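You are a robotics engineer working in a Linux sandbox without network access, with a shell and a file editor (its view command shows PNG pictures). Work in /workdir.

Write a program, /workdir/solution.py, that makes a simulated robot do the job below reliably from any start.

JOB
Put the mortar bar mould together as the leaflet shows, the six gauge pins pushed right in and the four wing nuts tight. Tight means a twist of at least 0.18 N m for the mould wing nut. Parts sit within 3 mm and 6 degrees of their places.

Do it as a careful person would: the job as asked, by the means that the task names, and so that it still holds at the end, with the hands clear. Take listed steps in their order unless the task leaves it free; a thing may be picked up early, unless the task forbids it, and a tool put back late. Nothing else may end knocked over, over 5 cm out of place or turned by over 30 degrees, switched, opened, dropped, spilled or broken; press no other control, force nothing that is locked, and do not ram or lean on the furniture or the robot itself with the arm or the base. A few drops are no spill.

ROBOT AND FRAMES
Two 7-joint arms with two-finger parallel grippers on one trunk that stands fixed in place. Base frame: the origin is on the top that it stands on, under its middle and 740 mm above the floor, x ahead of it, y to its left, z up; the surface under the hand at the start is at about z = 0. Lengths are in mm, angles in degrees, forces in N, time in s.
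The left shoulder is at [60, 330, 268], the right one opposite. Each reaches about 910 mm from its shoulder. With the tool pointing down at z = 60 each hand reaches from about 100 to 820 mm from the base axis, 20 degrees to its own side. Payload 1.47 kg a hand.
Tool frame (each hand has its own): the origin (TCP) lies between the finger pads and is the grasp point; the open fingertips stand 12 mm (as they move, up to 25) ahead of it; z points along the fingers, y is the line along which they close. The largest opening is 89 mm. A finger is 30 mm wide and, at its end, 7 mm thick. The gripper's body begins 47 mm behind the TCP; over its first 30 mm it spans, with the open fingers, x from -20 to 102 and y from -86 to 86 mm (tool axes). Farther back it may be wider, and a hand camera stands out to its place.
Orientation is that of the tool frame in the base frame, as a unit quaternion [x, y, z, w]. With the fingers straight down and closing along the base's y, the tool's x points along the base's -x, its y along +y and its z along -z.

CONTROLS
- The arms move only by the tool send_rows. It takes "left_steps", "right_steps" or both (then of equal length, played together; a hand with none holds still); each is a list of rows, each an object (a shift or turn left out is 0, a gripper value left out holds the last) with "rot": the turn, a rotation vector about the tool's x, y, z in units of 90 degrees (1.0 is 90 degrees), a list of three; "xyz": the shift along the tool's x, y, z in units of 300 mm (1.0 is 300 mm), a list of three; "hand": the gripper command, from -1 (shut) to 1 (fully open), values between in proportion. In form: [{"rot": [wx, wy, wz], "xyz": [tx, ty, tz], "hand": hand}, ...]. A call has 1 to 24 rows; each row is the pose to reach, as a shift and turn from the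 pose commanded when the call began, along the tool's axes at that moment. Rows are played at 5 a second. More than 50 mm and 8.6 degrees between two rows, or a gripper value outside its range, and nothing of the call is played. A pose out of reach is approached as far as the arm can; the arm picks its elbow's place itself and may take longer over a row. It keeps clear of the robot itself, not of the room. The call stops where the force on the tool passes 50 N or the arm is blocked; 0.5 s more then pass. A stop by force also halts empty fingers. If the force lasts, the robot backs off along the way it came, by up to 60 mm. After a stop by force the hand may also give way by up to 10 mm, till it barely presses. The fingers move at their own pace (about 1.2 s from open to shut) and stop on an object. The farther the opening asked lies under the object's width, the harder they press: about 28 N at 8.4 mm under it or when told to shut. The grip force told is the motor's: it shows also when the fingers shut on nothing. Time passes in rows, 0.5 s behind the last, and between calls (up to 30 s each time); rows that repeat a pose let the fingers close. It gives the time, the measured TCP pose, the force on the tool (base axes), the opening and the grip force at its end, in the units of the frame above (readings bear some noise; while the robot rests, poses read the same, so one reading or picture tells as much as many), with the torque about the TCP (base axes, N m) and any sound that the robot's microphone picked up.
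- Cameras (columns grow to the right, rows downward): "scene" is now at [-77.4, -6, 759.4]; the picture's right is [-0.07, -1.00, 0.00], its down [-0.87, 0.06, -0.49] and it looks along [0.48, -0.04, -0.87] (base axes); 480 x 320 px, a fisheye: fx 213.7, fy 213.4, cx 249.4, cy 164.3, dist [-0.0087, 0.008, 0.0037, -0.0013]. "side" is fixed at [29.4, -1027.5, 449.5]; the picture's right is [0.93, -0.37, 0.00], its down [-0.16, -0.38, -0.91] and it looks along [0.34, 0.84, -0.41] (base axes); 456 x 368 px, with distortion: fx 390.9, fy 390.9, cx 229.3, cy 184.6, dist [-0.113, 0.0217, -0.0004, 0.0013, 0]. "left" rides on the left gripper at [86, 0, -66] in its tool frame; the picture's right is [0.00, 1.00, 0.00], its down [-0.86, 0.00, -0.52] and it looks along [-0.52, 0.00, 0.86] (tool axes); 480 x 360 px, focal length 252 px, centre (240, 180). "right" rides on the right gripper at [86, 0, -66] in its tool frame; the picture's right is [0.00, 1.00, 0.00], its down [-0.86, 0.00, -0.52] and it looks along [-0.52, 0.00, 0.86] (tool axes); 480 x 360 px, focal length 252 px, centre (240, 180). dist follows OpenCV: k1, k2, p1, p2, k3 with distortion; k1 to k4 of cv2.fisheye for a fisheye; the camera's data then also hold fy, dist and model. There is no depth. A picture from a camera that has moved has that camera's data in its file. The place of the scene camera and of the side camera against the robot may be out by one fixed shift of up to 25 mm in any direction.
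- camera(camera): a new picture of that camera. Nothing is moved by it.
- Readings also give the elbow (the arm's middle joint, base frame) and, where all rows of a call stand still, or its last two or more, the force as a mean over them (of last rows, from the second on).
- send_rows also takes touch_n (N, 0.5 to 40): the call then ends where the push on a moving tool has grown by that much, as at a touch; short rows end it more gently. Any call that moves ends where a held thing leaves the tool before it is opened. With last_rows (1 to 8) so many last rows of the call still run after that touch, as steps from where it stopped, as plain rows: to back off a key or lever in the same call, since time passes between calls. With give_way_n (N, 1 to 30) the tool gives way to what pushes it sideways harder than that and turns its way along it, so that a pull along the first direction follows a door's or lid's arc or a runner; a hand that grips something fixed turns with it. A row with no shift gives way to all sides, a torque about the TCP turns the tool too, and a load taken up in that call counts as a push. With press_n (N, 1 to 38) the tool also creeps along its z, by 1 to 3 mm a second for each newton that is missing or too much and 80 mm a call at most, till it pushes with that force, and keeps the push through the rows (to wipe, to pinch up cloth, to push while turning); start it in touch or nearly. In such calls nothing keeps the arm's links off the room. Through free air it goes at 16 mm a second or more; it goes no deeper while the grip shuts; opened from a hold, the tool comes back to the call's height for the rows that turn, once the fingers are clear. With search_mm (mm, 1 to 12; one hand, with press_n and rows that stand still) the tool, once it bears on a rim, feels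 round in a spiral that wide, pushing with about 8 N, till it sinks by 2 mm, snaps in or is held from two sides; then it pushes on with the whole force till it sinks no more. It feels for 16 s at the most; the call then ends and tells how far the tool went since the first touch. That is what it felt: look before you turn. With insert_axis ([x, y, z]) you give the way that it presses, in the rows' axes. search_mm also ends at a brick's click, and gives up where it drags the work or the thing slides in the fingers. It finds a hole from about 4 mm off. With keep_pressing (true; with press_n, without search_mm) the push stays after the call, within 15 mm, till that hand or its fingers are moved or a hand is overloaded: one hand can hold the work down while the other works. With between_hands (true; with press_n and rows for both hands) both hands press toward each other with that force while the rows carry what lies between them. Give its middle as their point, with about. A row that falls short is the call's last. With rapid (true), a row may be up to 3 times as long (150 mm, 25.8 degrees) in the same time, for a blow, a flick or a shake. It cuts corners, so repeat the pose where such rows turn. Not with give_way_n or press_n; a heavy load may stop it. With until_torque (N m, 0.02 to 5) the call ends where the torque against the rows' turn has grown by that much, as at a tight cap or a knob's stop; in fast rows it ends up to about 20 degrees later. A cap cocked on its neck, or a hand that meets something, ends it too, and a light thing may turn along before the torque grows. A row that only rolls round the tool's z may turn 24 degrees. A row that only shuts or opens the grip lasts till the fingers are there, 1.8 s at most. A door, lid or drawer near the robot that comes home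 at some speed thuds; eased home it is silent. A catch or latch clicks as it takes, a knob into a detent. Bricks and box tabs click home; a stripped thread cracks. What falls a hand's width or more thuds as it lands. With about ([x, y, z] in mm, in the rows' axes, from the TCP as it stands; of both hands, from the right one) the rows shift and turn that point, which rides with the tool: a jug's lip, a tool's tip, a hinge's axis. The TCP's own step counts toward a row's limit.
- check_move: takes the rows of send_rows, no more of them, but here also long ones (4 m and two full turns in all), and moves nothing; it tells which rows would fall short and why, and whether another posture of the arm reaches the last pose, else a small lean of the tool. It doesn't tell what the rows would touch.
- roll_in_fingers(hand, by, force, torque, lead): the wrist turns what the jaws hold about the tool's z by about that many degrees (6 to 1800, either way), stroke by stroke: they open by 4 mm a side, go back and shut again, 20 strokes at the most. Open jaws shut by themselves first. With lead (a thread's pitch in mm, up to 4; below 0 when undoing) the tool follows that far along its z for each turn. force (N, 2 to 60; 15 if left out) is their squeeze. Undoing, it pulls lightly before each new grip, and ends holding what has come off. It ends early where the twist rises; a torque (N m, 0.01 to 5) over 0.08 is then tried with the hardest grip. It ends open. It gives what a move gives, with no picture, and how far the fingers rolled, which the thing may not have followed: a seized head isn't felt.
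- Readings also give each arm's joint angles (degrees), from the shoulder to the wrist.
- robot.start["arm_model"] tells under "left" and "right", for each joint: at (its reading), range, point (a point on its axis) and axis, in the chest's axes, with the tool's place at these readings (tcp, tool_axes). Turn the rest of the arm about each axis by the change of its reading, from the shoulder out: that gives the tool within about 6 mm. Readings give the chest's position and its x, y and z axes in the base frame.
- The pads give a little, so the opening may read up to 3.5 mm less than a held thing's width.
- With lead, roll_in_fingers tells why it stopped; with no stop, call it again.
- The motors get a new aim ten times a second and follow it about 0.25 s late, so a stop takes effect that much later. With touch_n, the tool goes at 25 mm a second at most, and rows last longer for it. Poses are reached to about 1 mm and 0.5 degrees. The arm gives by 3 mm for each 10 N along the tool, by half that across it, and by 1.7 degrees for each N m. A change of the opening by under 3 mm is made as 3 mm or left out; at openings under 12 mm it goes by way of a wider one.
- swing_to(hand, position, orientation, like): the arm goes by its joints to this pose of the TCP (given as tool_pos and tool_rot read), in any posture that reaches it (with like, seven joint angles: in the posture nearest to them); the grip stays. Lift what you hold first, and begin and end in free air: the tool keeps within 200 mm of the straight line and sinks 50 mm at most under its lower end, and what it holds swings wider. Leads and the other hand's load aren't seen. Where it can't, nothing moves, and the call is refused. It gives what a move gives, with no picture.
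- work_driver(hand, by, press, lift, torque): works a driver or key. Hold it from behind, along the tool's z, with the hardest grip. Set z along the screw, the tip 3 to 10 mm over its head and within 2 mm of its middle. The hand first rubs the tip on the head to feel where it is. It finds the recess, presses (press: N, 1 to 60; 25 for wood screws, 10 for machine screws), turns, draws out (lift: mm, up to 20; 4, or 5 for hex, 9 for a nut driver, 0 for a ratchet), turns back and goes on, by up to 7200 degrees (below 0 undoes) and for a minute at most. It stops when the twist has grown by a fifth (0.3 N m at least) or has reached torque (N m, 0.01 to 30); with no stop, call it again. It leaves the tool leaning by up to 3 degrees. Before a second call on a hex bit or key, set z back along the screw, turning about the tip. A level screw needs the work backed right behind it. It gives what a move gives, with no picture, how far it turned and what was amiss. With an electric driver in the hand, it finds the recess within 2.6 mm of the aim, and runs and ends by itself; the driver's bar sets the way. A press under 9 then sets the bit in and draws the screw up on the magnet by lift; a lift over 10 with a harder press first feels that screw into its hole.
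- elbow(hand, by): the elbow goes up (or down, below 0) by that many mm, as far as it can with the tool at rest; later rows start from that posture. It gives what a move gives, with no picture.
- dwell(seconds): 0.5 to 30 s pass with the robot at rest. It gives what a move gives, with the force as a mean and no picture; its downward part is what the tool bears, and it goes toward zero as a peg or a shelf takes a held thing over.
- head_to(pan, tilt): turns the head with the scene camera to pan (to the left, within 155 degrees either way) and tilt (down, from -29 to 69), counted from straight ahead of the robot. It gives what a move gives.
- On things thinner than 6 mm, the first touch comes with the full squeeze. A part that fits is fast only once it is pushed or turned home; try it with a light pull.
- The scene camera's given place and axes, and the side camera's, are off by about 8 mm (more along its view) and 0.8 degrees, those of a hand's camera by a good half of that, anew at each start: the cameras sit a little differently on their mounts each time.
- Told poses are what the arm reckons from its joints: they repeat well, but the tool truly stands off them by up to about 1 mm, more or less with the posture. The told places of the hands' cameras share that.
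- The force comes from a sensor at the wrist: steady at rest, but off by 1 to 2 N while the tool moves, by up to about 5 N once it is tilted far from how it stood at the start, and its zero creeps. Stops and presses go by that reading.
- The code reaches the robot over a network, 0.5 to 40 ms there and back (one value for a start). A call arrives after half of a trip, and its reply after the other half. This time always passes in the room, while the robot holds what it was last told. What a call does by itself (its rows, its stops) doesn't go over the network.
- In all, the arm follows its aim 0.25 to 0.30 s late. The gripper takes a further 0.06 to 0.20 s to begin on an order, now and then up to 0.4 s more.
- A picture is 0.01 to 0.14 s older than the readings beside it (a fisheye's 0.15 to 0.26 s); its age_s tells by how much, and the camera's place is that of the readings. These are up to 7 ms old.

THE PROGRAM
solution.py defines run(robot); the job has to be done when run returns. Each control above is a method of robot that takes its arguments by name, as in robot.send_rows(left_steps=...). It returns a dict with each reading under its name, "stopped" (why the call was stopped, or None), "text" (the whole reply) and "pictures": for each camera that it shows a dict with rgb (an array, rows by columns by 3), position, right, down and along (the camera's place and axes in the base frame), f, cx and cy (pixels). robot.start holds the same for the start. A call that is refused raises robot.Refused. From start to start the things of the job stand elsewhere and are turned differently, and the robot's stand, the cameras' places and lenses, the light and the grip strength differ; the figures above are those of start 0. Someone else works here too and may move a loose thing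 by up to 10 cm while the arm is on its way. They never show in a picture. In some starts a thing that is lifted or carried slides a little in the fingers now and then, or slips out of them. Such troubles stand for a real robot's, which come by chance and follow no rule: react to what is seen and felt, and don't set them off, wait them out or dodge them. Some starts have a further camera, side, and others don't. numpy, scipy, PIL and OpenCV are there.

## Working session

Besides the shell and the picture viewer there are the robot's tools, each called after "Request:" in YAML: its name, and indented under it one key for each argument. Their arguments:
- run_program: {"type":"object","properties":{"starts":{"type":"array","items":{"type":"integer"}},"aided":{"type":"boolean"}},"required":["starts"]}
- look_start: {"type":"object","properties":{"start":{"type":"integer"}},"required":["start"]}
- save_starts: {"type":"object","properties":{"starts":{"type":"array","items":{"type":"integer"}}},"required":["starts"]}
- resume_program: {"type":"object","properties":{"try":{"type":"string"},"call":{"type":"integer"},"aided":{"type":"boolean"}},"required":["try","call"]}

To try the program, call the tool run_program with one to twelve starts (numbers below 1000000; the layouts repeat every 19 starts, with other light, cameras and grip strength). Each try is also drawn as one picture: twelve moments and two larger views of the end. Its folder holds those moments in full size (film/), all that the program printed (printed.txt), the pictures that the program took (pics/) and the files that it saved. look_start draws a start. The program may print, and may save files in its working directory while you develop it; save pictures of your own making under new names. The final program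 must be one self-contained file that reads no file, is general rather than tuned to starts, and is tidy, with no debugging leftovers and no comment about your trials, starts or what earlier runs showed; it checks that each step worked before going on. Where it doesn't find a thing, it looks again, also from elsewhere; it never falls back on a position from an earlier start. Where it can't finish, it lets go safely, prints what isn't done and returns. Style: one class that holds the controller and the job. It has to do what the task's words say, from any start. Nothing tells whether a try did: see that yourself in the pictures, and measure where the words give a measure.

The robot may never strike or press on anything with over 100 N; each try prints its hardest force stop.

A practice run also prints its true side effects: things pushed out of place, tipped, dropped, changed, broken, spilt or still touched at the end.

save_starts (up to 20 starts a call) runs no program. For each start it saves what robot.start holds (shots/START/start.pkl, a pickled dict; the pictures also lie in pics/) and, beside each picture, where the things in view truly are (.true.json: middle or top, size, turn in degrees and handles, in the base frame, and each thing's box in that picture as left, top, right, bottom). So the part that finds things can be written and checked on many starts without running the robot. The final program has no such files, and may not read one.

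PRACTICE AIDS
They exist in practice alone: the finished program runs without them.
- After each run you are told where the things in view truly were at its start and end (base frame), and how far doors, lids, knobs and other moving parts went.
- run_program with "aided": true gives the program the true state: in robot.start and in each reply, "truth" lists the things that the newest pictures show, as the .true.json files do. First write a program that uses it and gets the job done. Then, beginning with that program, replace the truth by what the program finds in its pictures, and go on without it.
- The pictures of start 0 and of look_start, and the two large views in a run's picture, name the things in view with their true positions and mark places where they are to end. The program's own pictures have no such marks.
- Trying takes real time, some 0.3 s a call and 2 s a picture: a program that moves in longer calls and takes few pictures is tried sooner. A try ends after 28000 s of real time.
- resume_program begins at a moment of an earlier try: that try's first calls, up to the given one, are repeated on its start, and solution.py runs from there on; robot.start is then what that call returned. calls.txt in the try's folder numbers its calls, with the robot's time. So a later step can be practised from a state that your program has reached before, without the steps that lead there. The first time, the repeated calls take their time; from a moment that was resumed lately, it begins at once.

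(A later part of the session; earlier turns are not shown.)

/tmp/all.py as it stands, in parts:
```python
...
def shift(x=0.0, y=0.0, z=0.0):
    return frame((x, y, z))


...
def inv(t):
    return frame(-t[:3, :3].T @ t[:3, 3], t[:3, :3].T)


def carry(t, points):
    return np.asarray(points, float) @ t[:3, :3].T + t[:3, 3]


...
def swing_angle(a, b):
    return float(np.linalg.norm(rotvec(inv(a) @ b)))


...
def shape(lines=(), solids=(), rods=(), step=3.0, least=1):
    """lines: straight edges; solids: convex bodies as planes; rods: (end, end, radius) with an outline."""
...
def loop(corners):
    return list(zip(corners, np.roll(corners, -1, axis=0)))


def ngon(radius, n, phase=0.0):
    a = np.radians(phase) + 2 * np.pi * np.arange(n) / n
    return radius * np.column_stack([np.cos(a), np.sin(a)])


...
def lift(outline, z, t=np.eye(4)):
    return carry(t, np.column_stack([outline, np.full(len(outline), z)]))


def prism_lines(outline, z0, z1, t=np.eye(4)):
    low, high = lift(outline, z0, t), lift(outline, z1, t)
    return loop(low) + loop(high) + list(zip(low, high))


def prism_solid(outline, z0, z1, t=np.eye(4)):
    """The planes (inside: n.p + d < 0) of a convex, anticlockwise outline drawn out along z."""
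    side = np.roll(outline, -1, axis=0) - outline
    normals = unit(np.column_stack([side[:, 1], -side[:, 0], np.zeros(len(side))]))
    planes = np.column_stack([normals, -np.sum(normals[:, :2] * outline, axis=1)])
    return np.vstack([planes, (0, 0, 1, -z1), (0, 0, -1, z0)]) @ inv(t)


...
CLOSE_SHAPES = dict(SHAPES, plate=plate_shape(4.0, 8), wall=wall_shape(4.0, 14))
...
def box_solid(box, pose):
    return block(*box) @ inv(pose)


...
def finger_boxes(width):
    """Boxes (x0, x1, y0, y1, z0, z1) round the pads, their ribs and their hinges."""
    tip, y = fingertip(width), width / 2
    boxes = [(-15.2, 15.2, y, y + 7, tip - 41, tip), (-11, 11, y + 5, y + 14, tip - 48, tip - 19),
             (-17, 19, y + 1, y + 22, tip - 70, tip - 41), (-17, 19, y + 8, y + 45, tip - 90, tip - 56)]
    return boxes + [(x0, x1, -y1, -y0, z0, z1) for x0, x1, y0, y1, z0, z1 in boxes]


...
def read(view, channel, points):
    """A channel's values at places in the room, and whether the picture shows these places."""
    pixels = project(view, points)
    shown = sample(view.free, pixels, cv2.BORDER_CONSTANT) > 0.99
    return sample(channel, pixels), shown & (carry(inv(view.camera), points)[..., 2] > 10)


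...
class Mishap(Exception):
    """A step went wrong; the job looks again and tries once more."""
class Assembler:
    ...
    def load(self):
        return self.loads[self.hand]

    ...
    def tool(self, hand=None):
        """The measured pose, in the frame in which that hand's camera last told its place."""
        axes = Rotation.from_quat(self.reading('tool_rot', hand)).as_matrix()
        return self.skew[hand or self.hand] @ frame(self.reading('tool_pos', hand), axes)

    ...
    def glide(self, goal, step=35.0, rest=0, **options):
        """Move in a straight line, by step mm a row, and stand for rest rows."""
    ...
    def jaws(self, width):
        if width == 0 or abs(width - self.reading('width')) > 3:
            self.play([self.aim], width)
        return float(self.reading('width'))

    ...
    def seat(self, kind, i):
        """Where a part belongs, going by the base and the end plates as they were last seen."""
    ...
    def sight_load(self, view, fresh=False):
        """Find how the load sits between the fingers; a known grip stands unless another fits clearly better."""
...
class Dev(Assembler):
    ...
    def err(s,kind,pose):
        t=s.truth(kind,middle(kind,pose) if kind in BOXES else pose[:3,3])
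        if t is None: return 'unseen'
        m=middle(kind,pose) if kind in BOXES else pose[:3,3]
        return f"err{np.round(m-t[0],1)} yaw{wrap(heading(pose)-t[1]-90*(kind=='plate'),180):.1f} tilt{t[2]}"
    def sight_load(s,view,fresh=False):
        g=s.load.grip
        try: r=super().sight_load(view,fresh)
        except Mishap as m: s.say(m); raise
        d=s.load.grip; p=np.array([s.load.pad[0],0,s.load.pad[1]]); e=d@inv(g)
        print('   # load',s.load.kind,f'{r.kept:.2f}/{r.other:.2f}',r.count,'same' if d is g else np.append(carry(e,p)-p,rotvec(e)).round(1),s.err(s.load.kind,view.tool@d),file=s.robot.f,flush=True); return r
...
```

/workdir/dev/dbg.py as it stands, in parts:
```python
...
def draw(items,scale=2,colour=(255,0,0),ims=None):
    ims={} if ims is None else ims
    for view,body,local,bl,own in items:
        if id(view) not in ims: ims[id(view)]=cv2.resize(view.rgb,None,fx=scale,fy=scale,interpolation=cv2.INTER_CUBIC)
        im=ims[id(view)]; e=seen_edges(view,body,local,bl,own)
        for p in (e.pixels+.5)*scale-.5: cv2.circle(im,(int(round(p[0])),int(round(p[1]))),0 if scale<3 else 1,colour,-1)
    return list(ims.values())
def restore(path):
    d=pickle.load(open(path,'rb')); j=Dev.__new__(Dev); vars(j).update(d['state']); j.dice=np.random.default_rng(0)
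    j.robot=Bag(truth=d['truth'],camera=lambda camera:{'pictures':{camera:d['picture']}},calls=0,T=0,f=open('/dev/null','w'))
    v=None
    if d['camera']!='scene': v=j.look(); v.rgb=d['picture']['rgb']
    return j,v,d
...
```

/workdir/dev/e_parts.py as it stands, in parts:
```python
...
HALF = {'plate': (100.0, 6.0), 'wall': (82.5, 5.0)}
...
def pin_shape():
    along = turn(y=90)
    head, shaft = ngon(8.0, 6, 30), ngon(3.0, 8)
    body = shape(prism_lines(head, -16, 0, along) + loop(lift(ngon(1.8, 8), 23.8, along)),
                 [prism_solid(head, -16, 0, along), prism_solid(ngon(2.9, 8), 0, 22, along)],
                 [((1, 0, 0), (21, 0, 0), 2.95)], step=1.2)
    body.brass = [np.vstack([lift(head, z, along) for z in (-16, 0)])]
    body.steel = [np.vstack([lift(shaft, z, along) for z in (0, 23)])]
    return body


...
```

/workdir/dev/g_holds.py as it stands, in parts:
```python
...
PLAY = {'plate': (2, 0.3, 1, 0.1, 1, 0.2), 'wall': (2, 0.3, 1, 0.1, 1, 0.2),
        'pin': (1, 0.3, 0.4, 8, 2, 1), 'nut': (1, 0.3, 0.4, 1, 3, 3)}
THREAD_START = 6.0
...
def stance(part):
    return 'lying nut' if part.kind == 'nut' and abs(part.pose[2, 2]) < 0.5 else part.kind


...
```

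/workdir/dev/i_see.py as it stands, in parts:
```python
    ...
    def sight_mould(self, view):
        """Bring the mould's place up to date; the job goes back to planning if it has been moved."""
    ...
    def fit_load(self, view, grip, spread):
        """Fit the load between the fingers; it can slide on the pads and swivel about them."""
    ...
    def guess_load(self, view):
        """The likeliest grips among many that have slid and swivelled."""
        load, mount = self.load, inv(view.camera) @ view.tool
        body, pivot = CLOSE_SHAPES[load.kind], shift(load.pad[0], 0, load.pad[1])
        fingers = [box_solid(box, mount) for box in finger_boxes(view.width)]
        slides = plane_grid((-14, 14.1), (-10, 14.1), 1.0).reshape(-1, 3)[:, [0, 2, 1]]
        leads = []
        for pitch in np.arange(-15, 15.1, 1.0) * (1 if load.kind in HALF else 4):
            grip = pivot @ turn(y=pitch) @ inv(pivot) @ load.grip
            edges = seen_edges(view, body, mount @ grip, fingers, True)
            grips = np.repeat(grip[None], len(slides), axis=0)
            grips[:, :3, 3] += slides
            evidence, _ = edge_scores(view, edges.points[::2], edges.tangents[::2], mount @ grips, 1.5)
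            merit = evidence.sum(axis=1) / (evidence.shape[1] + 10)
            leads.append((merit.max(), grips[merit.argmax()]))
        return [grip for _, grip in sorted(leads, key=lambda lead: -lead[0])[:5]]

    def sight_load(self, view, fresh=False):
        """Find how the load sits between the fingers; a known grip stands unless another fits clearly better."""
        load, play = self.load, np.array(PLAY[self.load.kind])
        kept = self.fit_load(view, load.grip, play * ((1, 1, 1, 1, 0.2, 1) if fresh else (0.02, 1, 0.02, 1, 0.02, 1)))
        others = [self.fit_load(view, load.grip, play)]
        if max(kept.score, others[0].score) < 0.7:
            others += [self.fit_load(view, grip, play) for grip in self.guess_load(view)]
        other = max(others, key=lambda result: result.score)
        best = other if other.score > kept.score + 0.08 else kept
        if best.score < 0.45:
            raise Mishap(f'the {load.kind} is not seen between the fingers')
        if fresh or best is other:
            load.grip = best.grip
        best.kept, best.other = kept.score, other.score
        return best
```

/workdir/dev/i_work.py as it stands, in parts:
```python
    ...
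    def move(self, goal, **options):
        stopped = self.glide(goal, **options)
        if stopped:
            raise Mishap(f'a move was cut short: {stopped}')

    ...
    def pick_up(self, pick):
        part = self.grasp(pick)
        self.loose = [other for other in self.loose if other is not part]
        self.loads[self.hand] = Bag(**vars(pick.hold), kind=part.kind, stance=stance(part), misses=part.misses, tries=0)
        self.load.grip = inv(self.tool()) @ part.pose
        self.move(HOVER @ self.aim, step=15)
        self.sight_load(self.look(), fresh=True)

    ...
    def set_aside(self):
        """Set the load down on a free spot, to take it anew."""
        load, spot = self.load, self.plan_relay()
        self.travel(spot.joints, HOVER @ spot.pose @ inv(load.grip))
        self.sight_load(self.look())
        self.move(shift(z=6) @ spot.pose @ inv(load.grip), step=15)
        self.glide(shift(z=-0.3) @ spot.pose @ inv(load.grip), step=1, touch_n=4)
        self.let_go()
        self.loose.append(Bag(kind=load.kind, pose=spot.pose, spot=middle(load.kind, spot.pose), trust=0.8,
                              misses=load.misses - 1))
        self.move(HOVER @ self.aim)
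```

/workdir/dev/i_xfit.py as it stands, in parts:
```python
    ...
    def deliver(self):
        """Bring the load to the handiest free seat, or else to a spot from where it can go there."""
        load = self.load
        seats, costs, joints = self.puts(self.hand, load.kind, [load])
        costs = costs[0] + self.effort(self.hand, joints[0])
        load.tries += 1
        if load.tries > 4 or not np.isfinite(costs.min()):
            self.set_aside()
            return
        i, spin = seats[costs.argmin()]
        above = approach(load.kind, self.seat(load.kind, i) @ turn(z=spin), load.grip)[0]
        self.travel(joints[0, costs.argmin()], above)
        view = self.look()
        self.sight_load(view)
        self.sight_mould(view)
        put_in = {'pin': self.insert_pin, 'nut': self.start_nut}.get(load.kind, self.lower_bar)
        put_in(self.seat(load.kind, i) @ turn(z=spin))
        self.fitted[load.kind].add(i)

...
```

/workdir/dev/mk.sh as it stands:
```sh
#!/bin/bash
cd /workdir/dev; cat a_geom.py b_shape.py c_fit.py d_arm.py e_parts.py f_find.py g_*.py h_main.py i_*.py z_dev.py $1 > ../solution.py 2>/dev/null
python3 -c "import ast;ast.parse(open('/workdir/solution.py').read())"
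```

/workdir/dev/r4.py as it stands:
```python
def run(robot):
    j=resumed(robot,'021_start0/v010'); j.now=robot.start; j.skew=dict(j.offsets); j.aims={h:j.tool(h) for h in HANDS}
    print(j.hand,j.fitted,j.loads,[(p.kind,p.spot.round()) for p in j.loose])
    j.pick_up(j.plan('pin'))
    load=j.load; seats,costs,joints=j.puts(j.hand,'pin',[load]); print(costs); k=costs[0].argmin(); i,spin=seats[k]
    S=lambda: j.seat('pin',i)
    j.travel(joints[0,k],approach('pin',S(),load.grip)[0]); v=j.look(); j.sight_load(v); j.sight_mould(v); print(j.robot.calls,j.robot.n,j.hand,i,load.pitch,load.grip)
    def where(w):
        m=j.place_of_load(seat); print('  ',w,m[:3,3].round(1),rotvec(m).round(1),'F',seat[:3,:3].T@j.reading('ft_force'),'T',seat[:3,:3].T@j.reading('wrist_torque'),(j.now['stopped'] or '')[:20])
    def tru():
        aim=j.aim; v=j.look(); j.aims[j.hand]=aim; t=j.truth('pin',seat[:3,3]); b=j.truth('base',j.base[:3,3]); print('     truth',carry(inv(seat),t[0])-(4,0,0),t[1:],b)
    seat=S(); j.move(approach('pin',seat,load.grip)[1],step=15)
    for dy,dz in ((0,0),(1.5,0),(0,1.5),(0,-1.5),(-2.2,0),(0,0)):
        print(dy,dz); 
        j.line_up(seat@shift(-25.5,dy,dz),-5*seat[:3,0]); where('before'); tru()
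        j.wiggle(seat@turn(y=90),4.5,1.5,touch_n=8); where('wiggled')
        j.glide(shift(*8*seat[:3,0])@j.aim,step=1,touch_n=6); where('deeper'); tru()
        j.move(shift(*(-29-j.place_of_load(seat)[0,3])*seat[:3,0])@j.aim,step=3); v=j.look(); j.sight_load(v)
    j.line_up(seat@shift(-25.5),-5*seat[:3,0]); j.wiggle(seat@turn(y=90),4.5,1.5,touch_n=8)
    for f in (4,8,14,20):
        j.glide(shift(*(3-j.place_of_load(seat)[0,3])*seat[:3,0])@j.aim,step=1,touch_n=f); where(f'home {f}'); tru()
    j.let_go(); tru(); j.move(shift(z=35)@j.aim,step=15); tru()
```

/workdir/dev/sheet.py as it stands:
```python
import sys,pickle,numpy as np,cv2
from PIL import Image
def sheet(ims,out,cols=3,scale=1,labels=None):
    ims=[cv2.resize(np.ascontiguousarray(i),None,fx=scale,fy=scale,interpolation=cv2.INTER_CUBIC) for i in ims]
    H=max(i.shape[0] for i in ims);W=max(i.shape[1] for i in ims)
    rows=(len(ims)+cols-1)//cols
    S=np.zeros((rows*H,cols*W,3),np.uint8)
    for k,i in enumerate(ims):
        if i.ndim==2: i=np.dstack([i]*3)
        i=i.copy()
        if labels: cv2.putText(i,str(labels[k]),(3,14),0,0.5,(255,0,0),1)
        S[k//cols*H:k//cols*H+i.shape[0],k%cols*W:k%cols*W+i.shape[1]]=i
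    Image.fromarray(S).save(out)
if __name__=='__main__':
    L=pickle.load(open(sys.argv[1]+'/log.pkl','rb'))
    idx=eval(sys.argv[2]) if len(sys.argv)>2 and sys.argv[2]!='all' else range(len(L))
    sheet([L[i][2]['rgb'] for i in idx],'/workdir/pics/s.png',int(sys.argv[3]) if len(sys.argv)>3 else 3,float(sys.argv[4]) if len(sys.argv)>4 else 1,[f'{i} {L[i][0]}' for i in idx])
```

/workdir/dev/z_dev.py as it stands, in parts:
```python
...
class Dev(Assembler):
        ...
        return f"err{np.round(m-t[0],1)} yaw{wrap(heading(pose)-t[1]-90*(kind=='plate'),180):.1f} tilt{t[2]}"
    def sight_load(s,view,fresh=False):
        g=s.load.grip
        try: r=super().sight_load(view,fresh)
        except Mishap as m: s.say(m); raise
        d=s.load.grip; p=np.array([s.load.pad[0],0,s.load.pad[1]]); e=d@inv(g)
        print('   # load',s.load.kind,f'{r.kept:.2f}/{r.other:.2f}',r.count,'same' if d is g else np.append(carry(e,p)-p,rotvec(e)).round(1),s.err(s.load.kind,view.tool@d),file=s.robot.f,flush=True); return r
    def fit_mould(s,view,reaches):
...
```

View /workdir/pics/s.png

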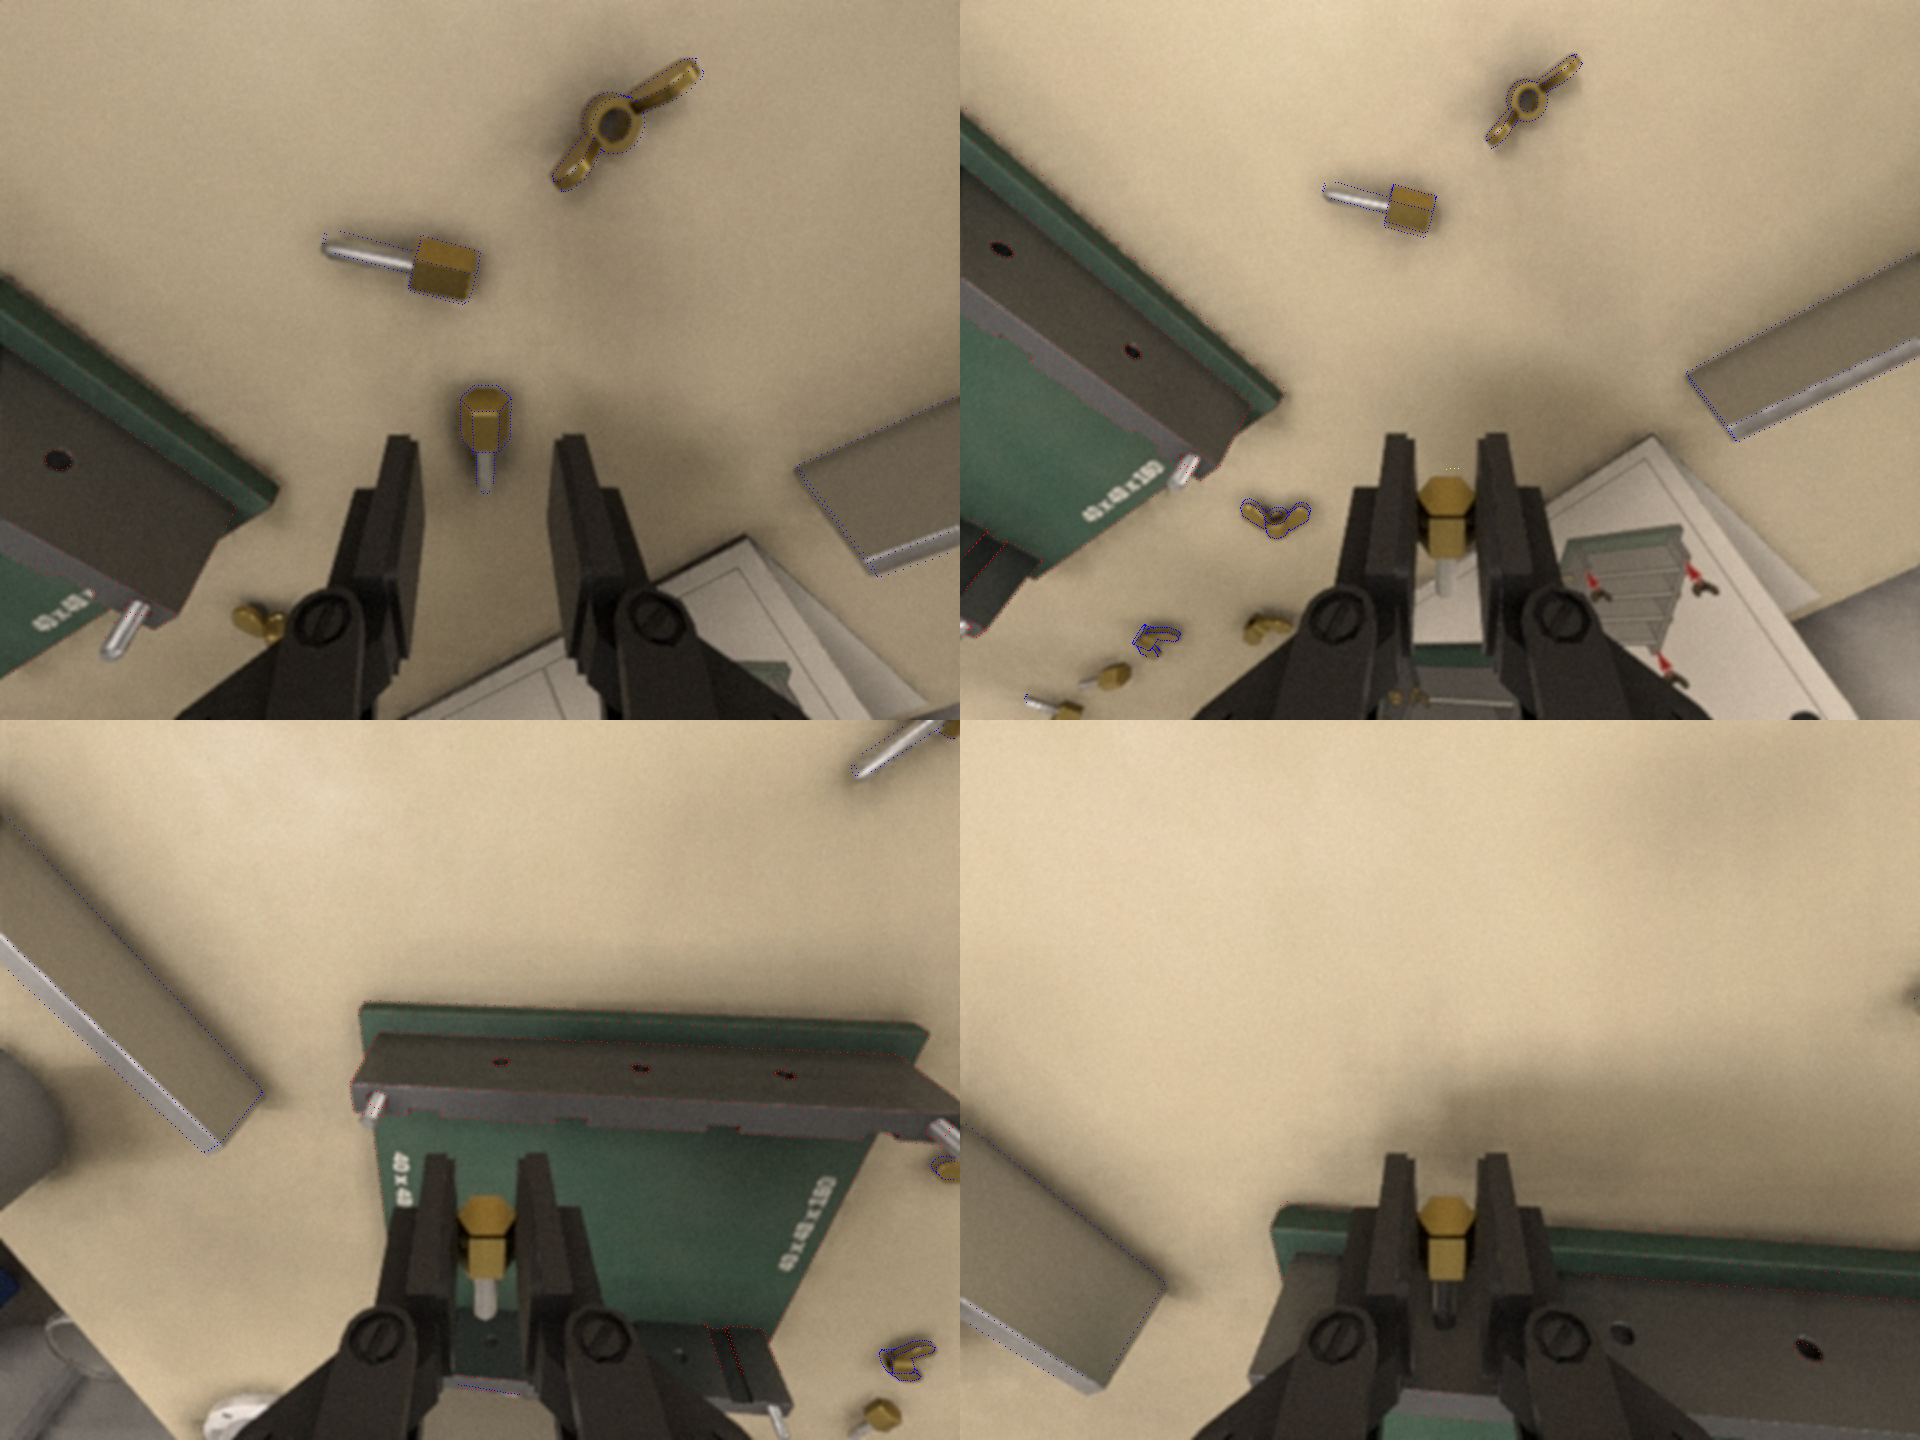

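```bash
cd /workdir/dev; grep "# load" ../runs/022_start0/trace.txt; cat > w.py <<'E'
"python3 w.py run n n n : load overlay, cropped"
from dbg import *
run=sys.argv[1]; ims=[]
for n in sys.argv[2:]:
    j,v,d=restore(f'/workdir/runs/{run}/v{int(n):03d}.pkl'); C=inv(v.camera); g=j.load.grip
    try: r=j.sight_load(v,'pick_up' in d['where'][-1:]); print(n,r.kept,r.other,j.err(j.load.kind,v.tool@j.load.grip))
    except Mishap as m: print(m)
    fingers=[box_solid(box,C@v.tool) for box in finger_boxes(v.width)]
    I={}; draw([(v,CLOSE_SHAPES[j.load.kind],C@v.tool@g,fingers,True)],4,(0,255,255),I)
    if j.load.grip is not g: draw([(v,CLOSE_SHAPES[j.load.kind],C@v.tool@j.load.grip,fingers,True)],4,(255,0,0),I)
    ims.append(I[id(v)][205*4:330*4,195*4:290*4])
sheet(ims,'/workdir/pics/s.png',min(len(ims),4),1)
E
python3 w.py 022_start0 3 4 7 10 13 16
```

```text
   # load pin 0.61/0.66 116 [ 0.1  0.2  0.1 -4.8  0.   0.5] err[ 0.8 -0.2  0.2] yaw0.1 tilt0
   # load pin 0.68/0.72 109 same err[ 1.1 -0.6  0.4] yaw0.2 tilt5
   # load pin 0.55/0.65 107 [-0.1  0.   0.1  3.5  2.4  1.2] err[-0.1 -1.6 -0.4] yaw-2.1 tilt5
   # load pin 0.64/0.68 109 same err[-0.2 -1.1 -0.8] yaw-1.1 tilt2
   # load pin 0.63/0.74 115 [-6.  -0.5  6.   5.5 -4.8 -0.4] err[-1.4 -7.6 -4.5] yaw-1.1 tilt2
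   # load pin 0.66/0.67 114 same err[-0.5 -6.8 -5.6] yaw-1.7 tilt5
   # load pin 0.72/0.70 114 same err[-0.2 -7.2 -5.3] yaw-0.9 tilt5
   # load pin 0.72/0.71 114 same err[-0.5 -7.1 -5.4] yaw-1.1 tilt5
3 0.6070879289281828 0.65537734194196 err[ 0.8 -0.2  0.2] yaw0.1 tilt0
4 0.6829230600097546 0.719928119191622 err[ 1.1 -0.6  0.4] yaw0.2 tilt5
7 0.5498491080275757 0.6502955215903756 err[-0.1 -1.6 -0.4] yaw-2.1 tilt5
10 0.6400779687083705 0.6773303887402748 err[-0.2 -1.1 -0.8] yaw-1.1 tilt2
13 0.633663521670456 0.739762119297246 err[-1.4 -7.6 -4.5] yaw-1.1 tilt2
16 0.6625764667537118 0.6656685045979801 err[-0.5 -6.8 -5.6] yaw-1.7 tilt5
```

View /workdir/pics/s.png

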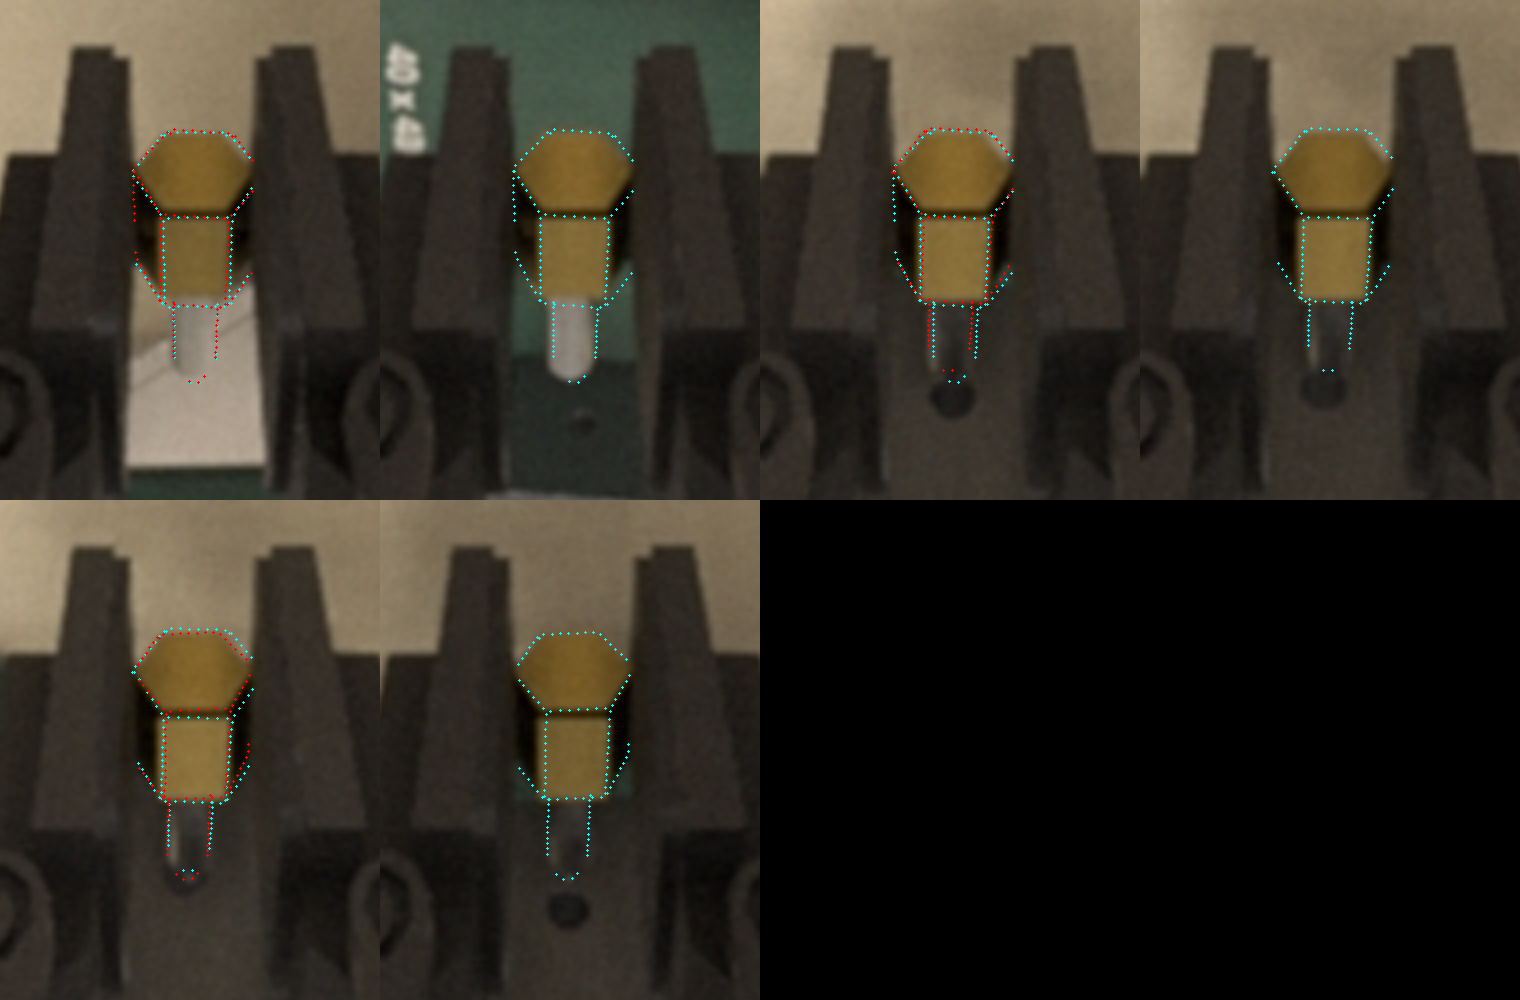

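```bash
cd /workdir/dev; python3 - <<'E'
s=open('e_parts.py').read()
s=s.replace("""    body = shape(prism_lines(head, -16, 0, along) + loop(lift(ngon(1.8, 8), 23.8, along)),
                 [prism_solid(head, -16, 0, along),""","""    body = shape(prism_lines(0.98 * head, -15.8, -0.4, along) + loop(lift(ngon(1.8, 8), 23.8, along)),
                 [prism_solid(0.98 * head, -15.8, -0.4, along),""")
open('e_parts.py','w').write(s)
s=open('g_holds.py').read()
s=s.replace("'pin': (1, 0.3, 0.4, 8, 2, 1), 'nut': (1, 0.3, 0.4, 1, 3, 3)}","'pin': (1.5, 0.2, 0.02, 5, 0.7, 0.7), 'nut': (1.5, 0.2, 0.02, 0.7, 1.5, 2)}")
open('g_holds.py','w').write(s)
s=open('i_see.py').read()
i=s.index("    def sight_load")
s=s[:i]+'''    def sight_load(self, view, fresh=False):
        """Find how the load sits between the fingers, and note if it had better be taken anew."""
        load, play = self.load, np.array(PLAY[self.load.kind])
        seen = self.fit_load(view, load.grip, play)
        if load.kind not in HALF:
            # One camera can't tell which way a small part has slid, only that it has.
            load.astray |= bool(seen.score < 0.45 or abs(seen.x[0]) > 1.3 or abs(seen.x[4]) > 4)
            load.grip = load.grip if load.astray else seen.grip
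            return seen
        kept = self.fit_load(view, load.grip, play * ((1, 1, 1, 1, 0.2, 1) if fresh else (0.02, 1, 0.02, 1, 0.02, 1)))
        if max(kept.score, seen.score) < 0.7:
            others = [self.fit_load(view, grip, play) for grip in self.guess_load(view)]
            seen = max(others + [seen], key=lambda result: result.score)
        best = seen if seen.score > kept.score + 0.08 else kept
        if best.score > 0.45 and (fresh or best is seen):
            load.grip = best.grip
        load.astray |= bool(best.score < 0.45 or swing_angle(load.grip, load.taken) > 9)
        return best
'''
s=s.replace("np.arange(-15, 15.1, 1.0) * (1 if load.kind in HALF else 4):","np.arange(-15, 15.1, 1.0):")
open('i_see.py','w').write(s)
s=open('i_work.py').read()
s=s.replace("""        self.loads[self.hand] = Bag(**vars(pick.hold), kind=part.kind, stance=stance(part), misses=part.misses, tries=0)
        self.load.grip = inv(self.tool()) @ part.pose
""","""        self.loads[self.hand] = Bag(**vars(pick.hold), kind=part.kind, stance=stance(part), misses=part.misses,
                                    tries=0, astray=False)
        self.load.grip = self.load.taken = inv(self.tool()) @ part.pose
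""")
s=s.replace("self.move(shift(z=6) @ spot.pose @ inv(load.grip), step=15)","self.move(shift(z=12) @ spot.pose @ inv(load.grip), step=15)")
open('i_work.py','w').write(s)
s=open('i_xfit.py').read()
s=s.replace("if load.tries > 4 or not","if load.astray or load.tries > 4 or not")
s=s.replace("""        self.sight_mould(view)
        put_in""","""        self.sight_mould(view)
        if load.astray:
            raise Mishap(f'the {load.kind} has slid in the fingers')
        put_in""")
open('i_xfit.py','w').write(s)
s=open('z_dev.py').read()
s=s.replace("f'{r.kept:.2f}/{r.other:.2f}',r.count,","f'{r.score:.2f}',r.count,'ASTRAY '+str(r.x.round(1)) if s.load.astray else '',")
open('z_dev.py','w').write(s)
s=open('w.py').read()
s=s.replace("g=j.load.grip\n","g=j.load.grip; vars(j.load).setdefault('astray',False); vars(j.load).setdefault('taken',g)\n").replace("print(n,r.kept,r.other,","print(n,round(r.score,2),r.x.round(1),")
open('w.py','w').write(s)
s=open('r4.py').read()
s=s.replace("((0,0),(1.5,0),(0,1.5),(0,-1.5),(-2.2,0),(0,0))","((0,-1.5),(-1.5,0),(0,1.2),(1,-1))").replace("(4,8,14,20)","(4,8,14)")
s+="""    j.move(shift(*-20*seat[:3,0])@j.aim); j.jaws(0); j.move(shift(z=-35)@j.aim,step=10)
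    for f in (5,10,16):
        j.glide(shift(*14*seat[:3,0])@j.aim,step=1,touch_n=f); print(f,carry(inv(seat),j.tool()[:3,3]),j.now['text'][-250:]); tru()
"""
open('r4.py','w').write(s)
E
./mk.sh r4.py; python3 w.py 022_start0 3 4 7 10 13
```

```text
3 0.56 [ 0.3 -0.   0.  -1.5  0.2  0.5] err[ 0.5 -0.3  0.2] yaw0.1 tilt0
4 0.67 [ 0.3 -0.1  0.   3.5  0.2  0.8] err[ 0.8 -0.2  0.3] yaw-0.6 tilt5
7 0.58 [ 0.2 -0.1  0.   4.   0.2  0.9] err[ 0.  -1.4  0.5] yaw-1.6 tilt5
10 0.65 [-0.2 -0.  -0.   1.7  0.   0.1] err[-0.3 -1.2 -0.8] yaw-1.3 tilt2
13 0.63 [-0.2 -0.  -0.   1.8  0.   0.1] err[-0.4 -1.7 -0.5] yaw-1.8 tilt2
```

Request:
resume_program:
  try: "021_start0"
  call: 143
  aided: true

```text
start 0: the program ran to its end; ended at 312 s after 69 calls; force stops 0; side effects: bar pin1 is still touched; picture: runs/023_start0/film.png
truly, at the start (base frame, mm): mould base middle [313.0, -81.0, 33.0], turned 82.0 degrees; end plate middle [260.0, 227.0, 20.0], turned -12.0 degrees; gauge pin middle [326.0, 273.0, 7.0], turned -171.0 degrees; gauge pin middle [471.0, 72.0, 7.0], turned -44.0 degrees; gauge pin middle [408.0, 101.0, 7.0], turned -147.0 degrees; mould wall middle [123.0, 64.0, 20.0], turned 114.0 degrees; mould wall middle [579.0, 220.0, 20.0], turned 80.0 degrees; end plate middle [135.0, -508.0, 20.0], turned 166.0 degrees; gauge pin middle [295.0, -392.0, 7.0], turned 110.0 degrees; gauge pin middle [484.0, -285.0, 7.0], turned -114.0 degrees; gauge pin middle [476.0, -349.0, 7.0], turned 177.0 degrees; mould wall middle [325.0, -512.0, 20.0], turned 71.0 degrees; mould wall middle [258.0, -277.0, 20.0], turned -16.0 degrees; mould wing nut middle [478.0, -64.0, 6.0], turned -139.0 degrees; mould wing nut middle [421.0, 162.0, 11.0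], turned -93.0 degrees; mould wing nut middle [489.0, -218.0, 6.0], turned 91.0 degrees
truly, at the end (base frame, mm): mould base middle [313.0, -82.0, 33.0], turned 82.0 degrees; end plate middle [325.0, 3.0, 32.0], turned -98.0 degrees; gauge pin middle [326.0, 273.0, 7.0], turned -171.0 degrees; gauge pin middle [375.0, -2.0, 32.0], turned -98.0 degrees; gauge pin middle [408.0, 101.0, 7.0], turned -147.0 degrees; mould wall middle [123.0, 64.0, 20.0], turned 114.0 degrees; mould wall middle [579.0, 220.0, 20.0], turned 80.0 degrees; end plate middle [301.0, -167.0, 32.0], turned 82.0 degrees; gauge pin middle [295.0, -392.0, 7.0], turned 110.0 degrees; gauge pin middle [484.0, -285.0, 7.0], turned -114.0 degrees; gauge pin middle [476.0, -349.0, 7.0], turned 177.0 degrees; mould wall middle [325.0, -512.0, 20.0], turned 71.0 degrees; mould wall middle [258.0, -277.0, 20.0], turned -16.0 degrees; mould wing nut middle [478.0, -64.0, 6.0], turned -139.0 degrees; mould wing nut middle [421.0, 162.0, 11.0], turned -93.0 degrees; mould wing nut middle [489.0, -218.0, 6.0], turned 91.0 degrees
 (-97.0, 2) (array([313., -81.,  33.]), 82.0, 0)
   wiggled [-21.8  -0.3   0.7] [-0.2  0.2 -0.1] F [-1.16 -1.07 -2.8 ] T [-0.01  0.16 -0.05] 
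   deeper [-13.9  -0.    0.4] [-0.   0.2 -0.1] F [-0.67 -0.3  -2.5 ] T [ 0.03  0.14 -0.01] 
     truth [-14.99   0.23   0.41] (-98.0, 1) (array([313., -81.,  33.]), 82.0, 0)
1 -1
   before [-25.5   0.4  -1.2] [ 0.1  0.1 -0.1] F [ 0.32 -0.16 -0.2 ] T [ 0.02  0.06 -0.01] 
     truth [-27.15   0.55  -1.59] (-98.0, 0) (array([313., -81.,  33.]), 82.0, 0)
   wiggled [-21.7  -0.1  -1.2] [-0.1  0.1 -0.1] F [-0.88 -0.93  1.5 ] T [ 0.04  0.02 -0.03] 
   deeper [-13.5   0.1  -1.4] [-0.1  0.1 -0.1] F [ 0.23 -0.17  0.8 ] T [-0.    0.02 -0.02] 
     truth [-14.99   0.23  -0.59] (-98.0, 2) (array([313., -81.,  33.]), 82.0, 0)
   home 4 [-21.2  -0.2  -0.3] [-0.3  0.1  0.2] F [ 0.45 -0.34 -0.2 ] T [ 0.05  0.07 -0.01] stopped in row 4 (ri
     truth [-23.05   0.11   0.41] (-98.0, 3) (array([313., -81.,  33.]), 82.0, 0)
   home 8 [ 1.5 -0.5  0.1] [ 0.   0.  -0.1] F [-4.23  0.62 -1.6 ] T [ 0.05  0.15 -0.01] 
     truth [0.15 0.33 0.41] (-98.0, 1) (array([313., -81.,  33.]), 82.0, 0)
   home 14 [ 1.2 -0.4  0.1] [0.  0.4 0. ] F [-5.68  0.92 -2.5 ] T [ 0.06  0.22 -0.01] 
     truth [0.15 0.33 0.41] (-98.0, 1) (array([313., -81.,  33.]), 82.0, 0)
     truth [-0.85  0.19  0.41] (-98.0, 3) (array([313., -81.,  33.]), 82.0, 0)
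     truth [-0.85  0.19  0.41] (-98.0, 4) (array([313., -81.,  33.]), 82.0, 0)
5 [-31.37  -0.58  20.91]  axes: [[1.0, 0.0, 0.0], [0.0, 1.0, 0.0], [0.0, 0.0, 1.0]]
head pan, tilt: [-10.5, 52.0]
stopped in row 8 (right hand): the force on the tool changed by as much as was asked; the commanded pose now lies on the row's line, as far along as the tool got
     truth [0.15 0.33 0.41] (-98.0, 4) (array([313., -81.,  33.]), 82.0, 0)
10 [-31.14  -0.99  19.69]  axes: [[1.0, 0.0, 0.0], [0.0, 1.0, 0.0], [0.0, 0.0, 1.0]]
head pan, tilt: [-10.5, 52.0]
stopped in row 8 (right hand): the force on the tool changed by as much as was asked; the commanded pose now lies on the row's line, as far along as the tool got
     truth [0.15 0.33 0.41] (-98.0, 4) (array([313., -82.,  33.]), 82.0, 0)
16 [-31.04  -0.29  19.94] axes: [[1.0, 0.0, 0.0], [0.0, 1.0, 0.0], [0.0, 0.0, 1.0]]
head pan, tilt: [-10.5, 52.0]
stopped in row 11 (right hand): the force on the tool changed by as much as was asked; the commanded pose now lies on the row's line, as far along as the tool got
     truth [0.15 0.33 0.41] (-98.0, 5) (array([313., -82.,  33.]), 82.0, 0)
```

```bash
cd /workdir/dev; sed -n 8,36p ../runs/023_start0/printed.txt | cut -c1-120;  grep "# load" ../runs/023_start0/trace.txt
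```

```text
   before [-25.1  -0.4  -1.7] [-0.   0.1 -0.1] F [ 0.34 -0.26 -0.3 ] T [ 0.04  0.05 -0.01] 
     truth [-26.02  -0.3   -1.59] (-99.0, 1) (array([313., -81.,  33.]), 82.0, 0)
   wiggled [-21.6   0.3  -0.2] [-0.2 -0.  -0.1] F [-0.44 -0.47  2.5 ] T [ 0.03 -0.02 -0.02] 
   deeper [-13.1   0.4  -0.4] [-0.2 -0.  -0.1] F [-0.99 -0.14  2.9 ] T [ 0.01 -0.05 -0.01] 
     truth [-14.     0.37  -0.59] (-99.0, 2) (array([313., -81.,  33.]), 82.0, 0)
-1.5 0
   before [-25.5  -2.3   0.8] [ 0.  -0.   0.2] F [ 0.11 -0.09  0.1 ] T [0.02 0.03 0.  ] 
     truth [-26.87  -1.43   1.41] (-97.0, 4) (array([313., -81.,  33.]), 82.0, 0)
   wiggled [-21.3  -1.3  -0.2] [ 0.2 -0.1  0.2] F [-1.36 -0.39 -2.  ] T [ 0.01  0.15 -0.01] 
   deeper [-20.4  -1.   -0.6] [0.4 0.3 0.2] F [ 0.28  0.14 -0.2 ] T [0.   0.05 0.  ] stopped in row 6 (ri
     truth [-21.92  -0.74   0.41] (-97.0, 2) (array([313., -81.,  33.]), 82.0, 0)
0 1.2
   before [-25.9   0.5   1.5] [-0.1  0.1  0.1] F [ 0.34 -0.26 -0.1 ] T [ 0.03  0.06 -0.01] 
     truth [-27.15   0.55   1.41] (-97.0, 2) (array([313., -81.,  33.]), 82.0, 0)
   wiggled [-21.8  -0.3   0.7] [-0.2  0.2 -0.1] F [-1.16 -1.07 -2.8 ] T [-0.01  0.16 -0.05] 
   deeper [-13.9  -0.    0.4] [-0.   0.2 -0.1] F [-0.67 -0.3  -2.5 ] T [ 0.03  0.14 -0.01] 
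     truth [-14.99   0.23   0.41] (-98.0, 1) (array([313., -81.,  33.]), 82.0, 0)
1 -1
   before [-25.5   0.4  -1.2] [ 0.1  0.1 -0.1] F [ 0.32 -0.16 -0.2 ] T [ 0.02  0.06 -0.01] 
     truth [-27.15   0.55  -1.59] (-98.0, 0) (array([313., -81.,  33.]), 82.0, 0)
   wiggled [-21.7  -0.1  -1.2] [-0.1  0.1 -0.1] F [-0.88 -0.93  1.5 ] T [ 0.04  0.02 -0.03] 
   deeper [-13.5   0.1  -1.4] [-0.1  0.1 -0.1] F [ 0.23 -0.17  0.8 ] T [-0.    0.02 -0.02] 
     truth [-14.99   0.23  -0.59] (-98.0, 2) (array([313., -81.,  33.]), 82.0, 0)
   home 4 [-21.2  -0.2  -0.3] [-0.3  0.1  0.2] F [ 0.45 -0.34 -0.2 ] T [ 0.05  0.07 -0.01] stopped in row 4 (ri
     truth [-23.05   0.11   0.41] (-98.0, 3) (array([313., -81.,  33.]), 82.0, 0)
   home 8 [ 1.5 -0.5  0.1] [ 0.   0.  -0.1] F [-4.23  0.62 -1.6 ] T [ 0.05  0.15 -0.01] 
     truth [0.15 0.33 0.41] (-98.0, 1) (array([313., -81.,  33.]), 82.0, 0)
   home 14 [ 1.2 -0.4  0.1] [0.  0.4 0. ] F [-5.68  0.92 -2.5 ] T [ 0.06  0.22 -0.01] 
     truth [0.15 0.33 0.41] (-98.0, 1) (array([313., -81.,  33.]), 82.0, 0)
   # load pin 0.56 110  [-0.4  0.   0.   0.1  0.3 -0.1] err[ 0.4 -0.8 -0.6] yaw0.1 tilt0
   # load pin 0.73 110  [ 0.2  0.1  0.  -1.1  0.2 -0.4] err[ 0.4 -1.1 -0.4] yaw0.8 tilt0
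   # load pin 0.63 110  [-0.3 -0.1  0.  -0.2 -0.1  0.7] err[-0.4 -1.  -1. ] yaw-0.8 tilt4
   # load pin 0.58 110  [-0.  -0.1  0.   1.   0.3  0.1] err[-0.4 -1.3 -0. ] yaw-0.7 tilt2
   # load pin 0.56 113  [ 0.1 -0.1  0.   0.3  0.2 -0.1] err[-0.6 -1.1  0.2] yaw-0.1 tilt1
   # load pin 0.59 113  [-0.1 -0.  -0.  -0.4 -0.1 -0. ] err[-0.4 -1.9 -0.7] yaw0.1 tilt3
```

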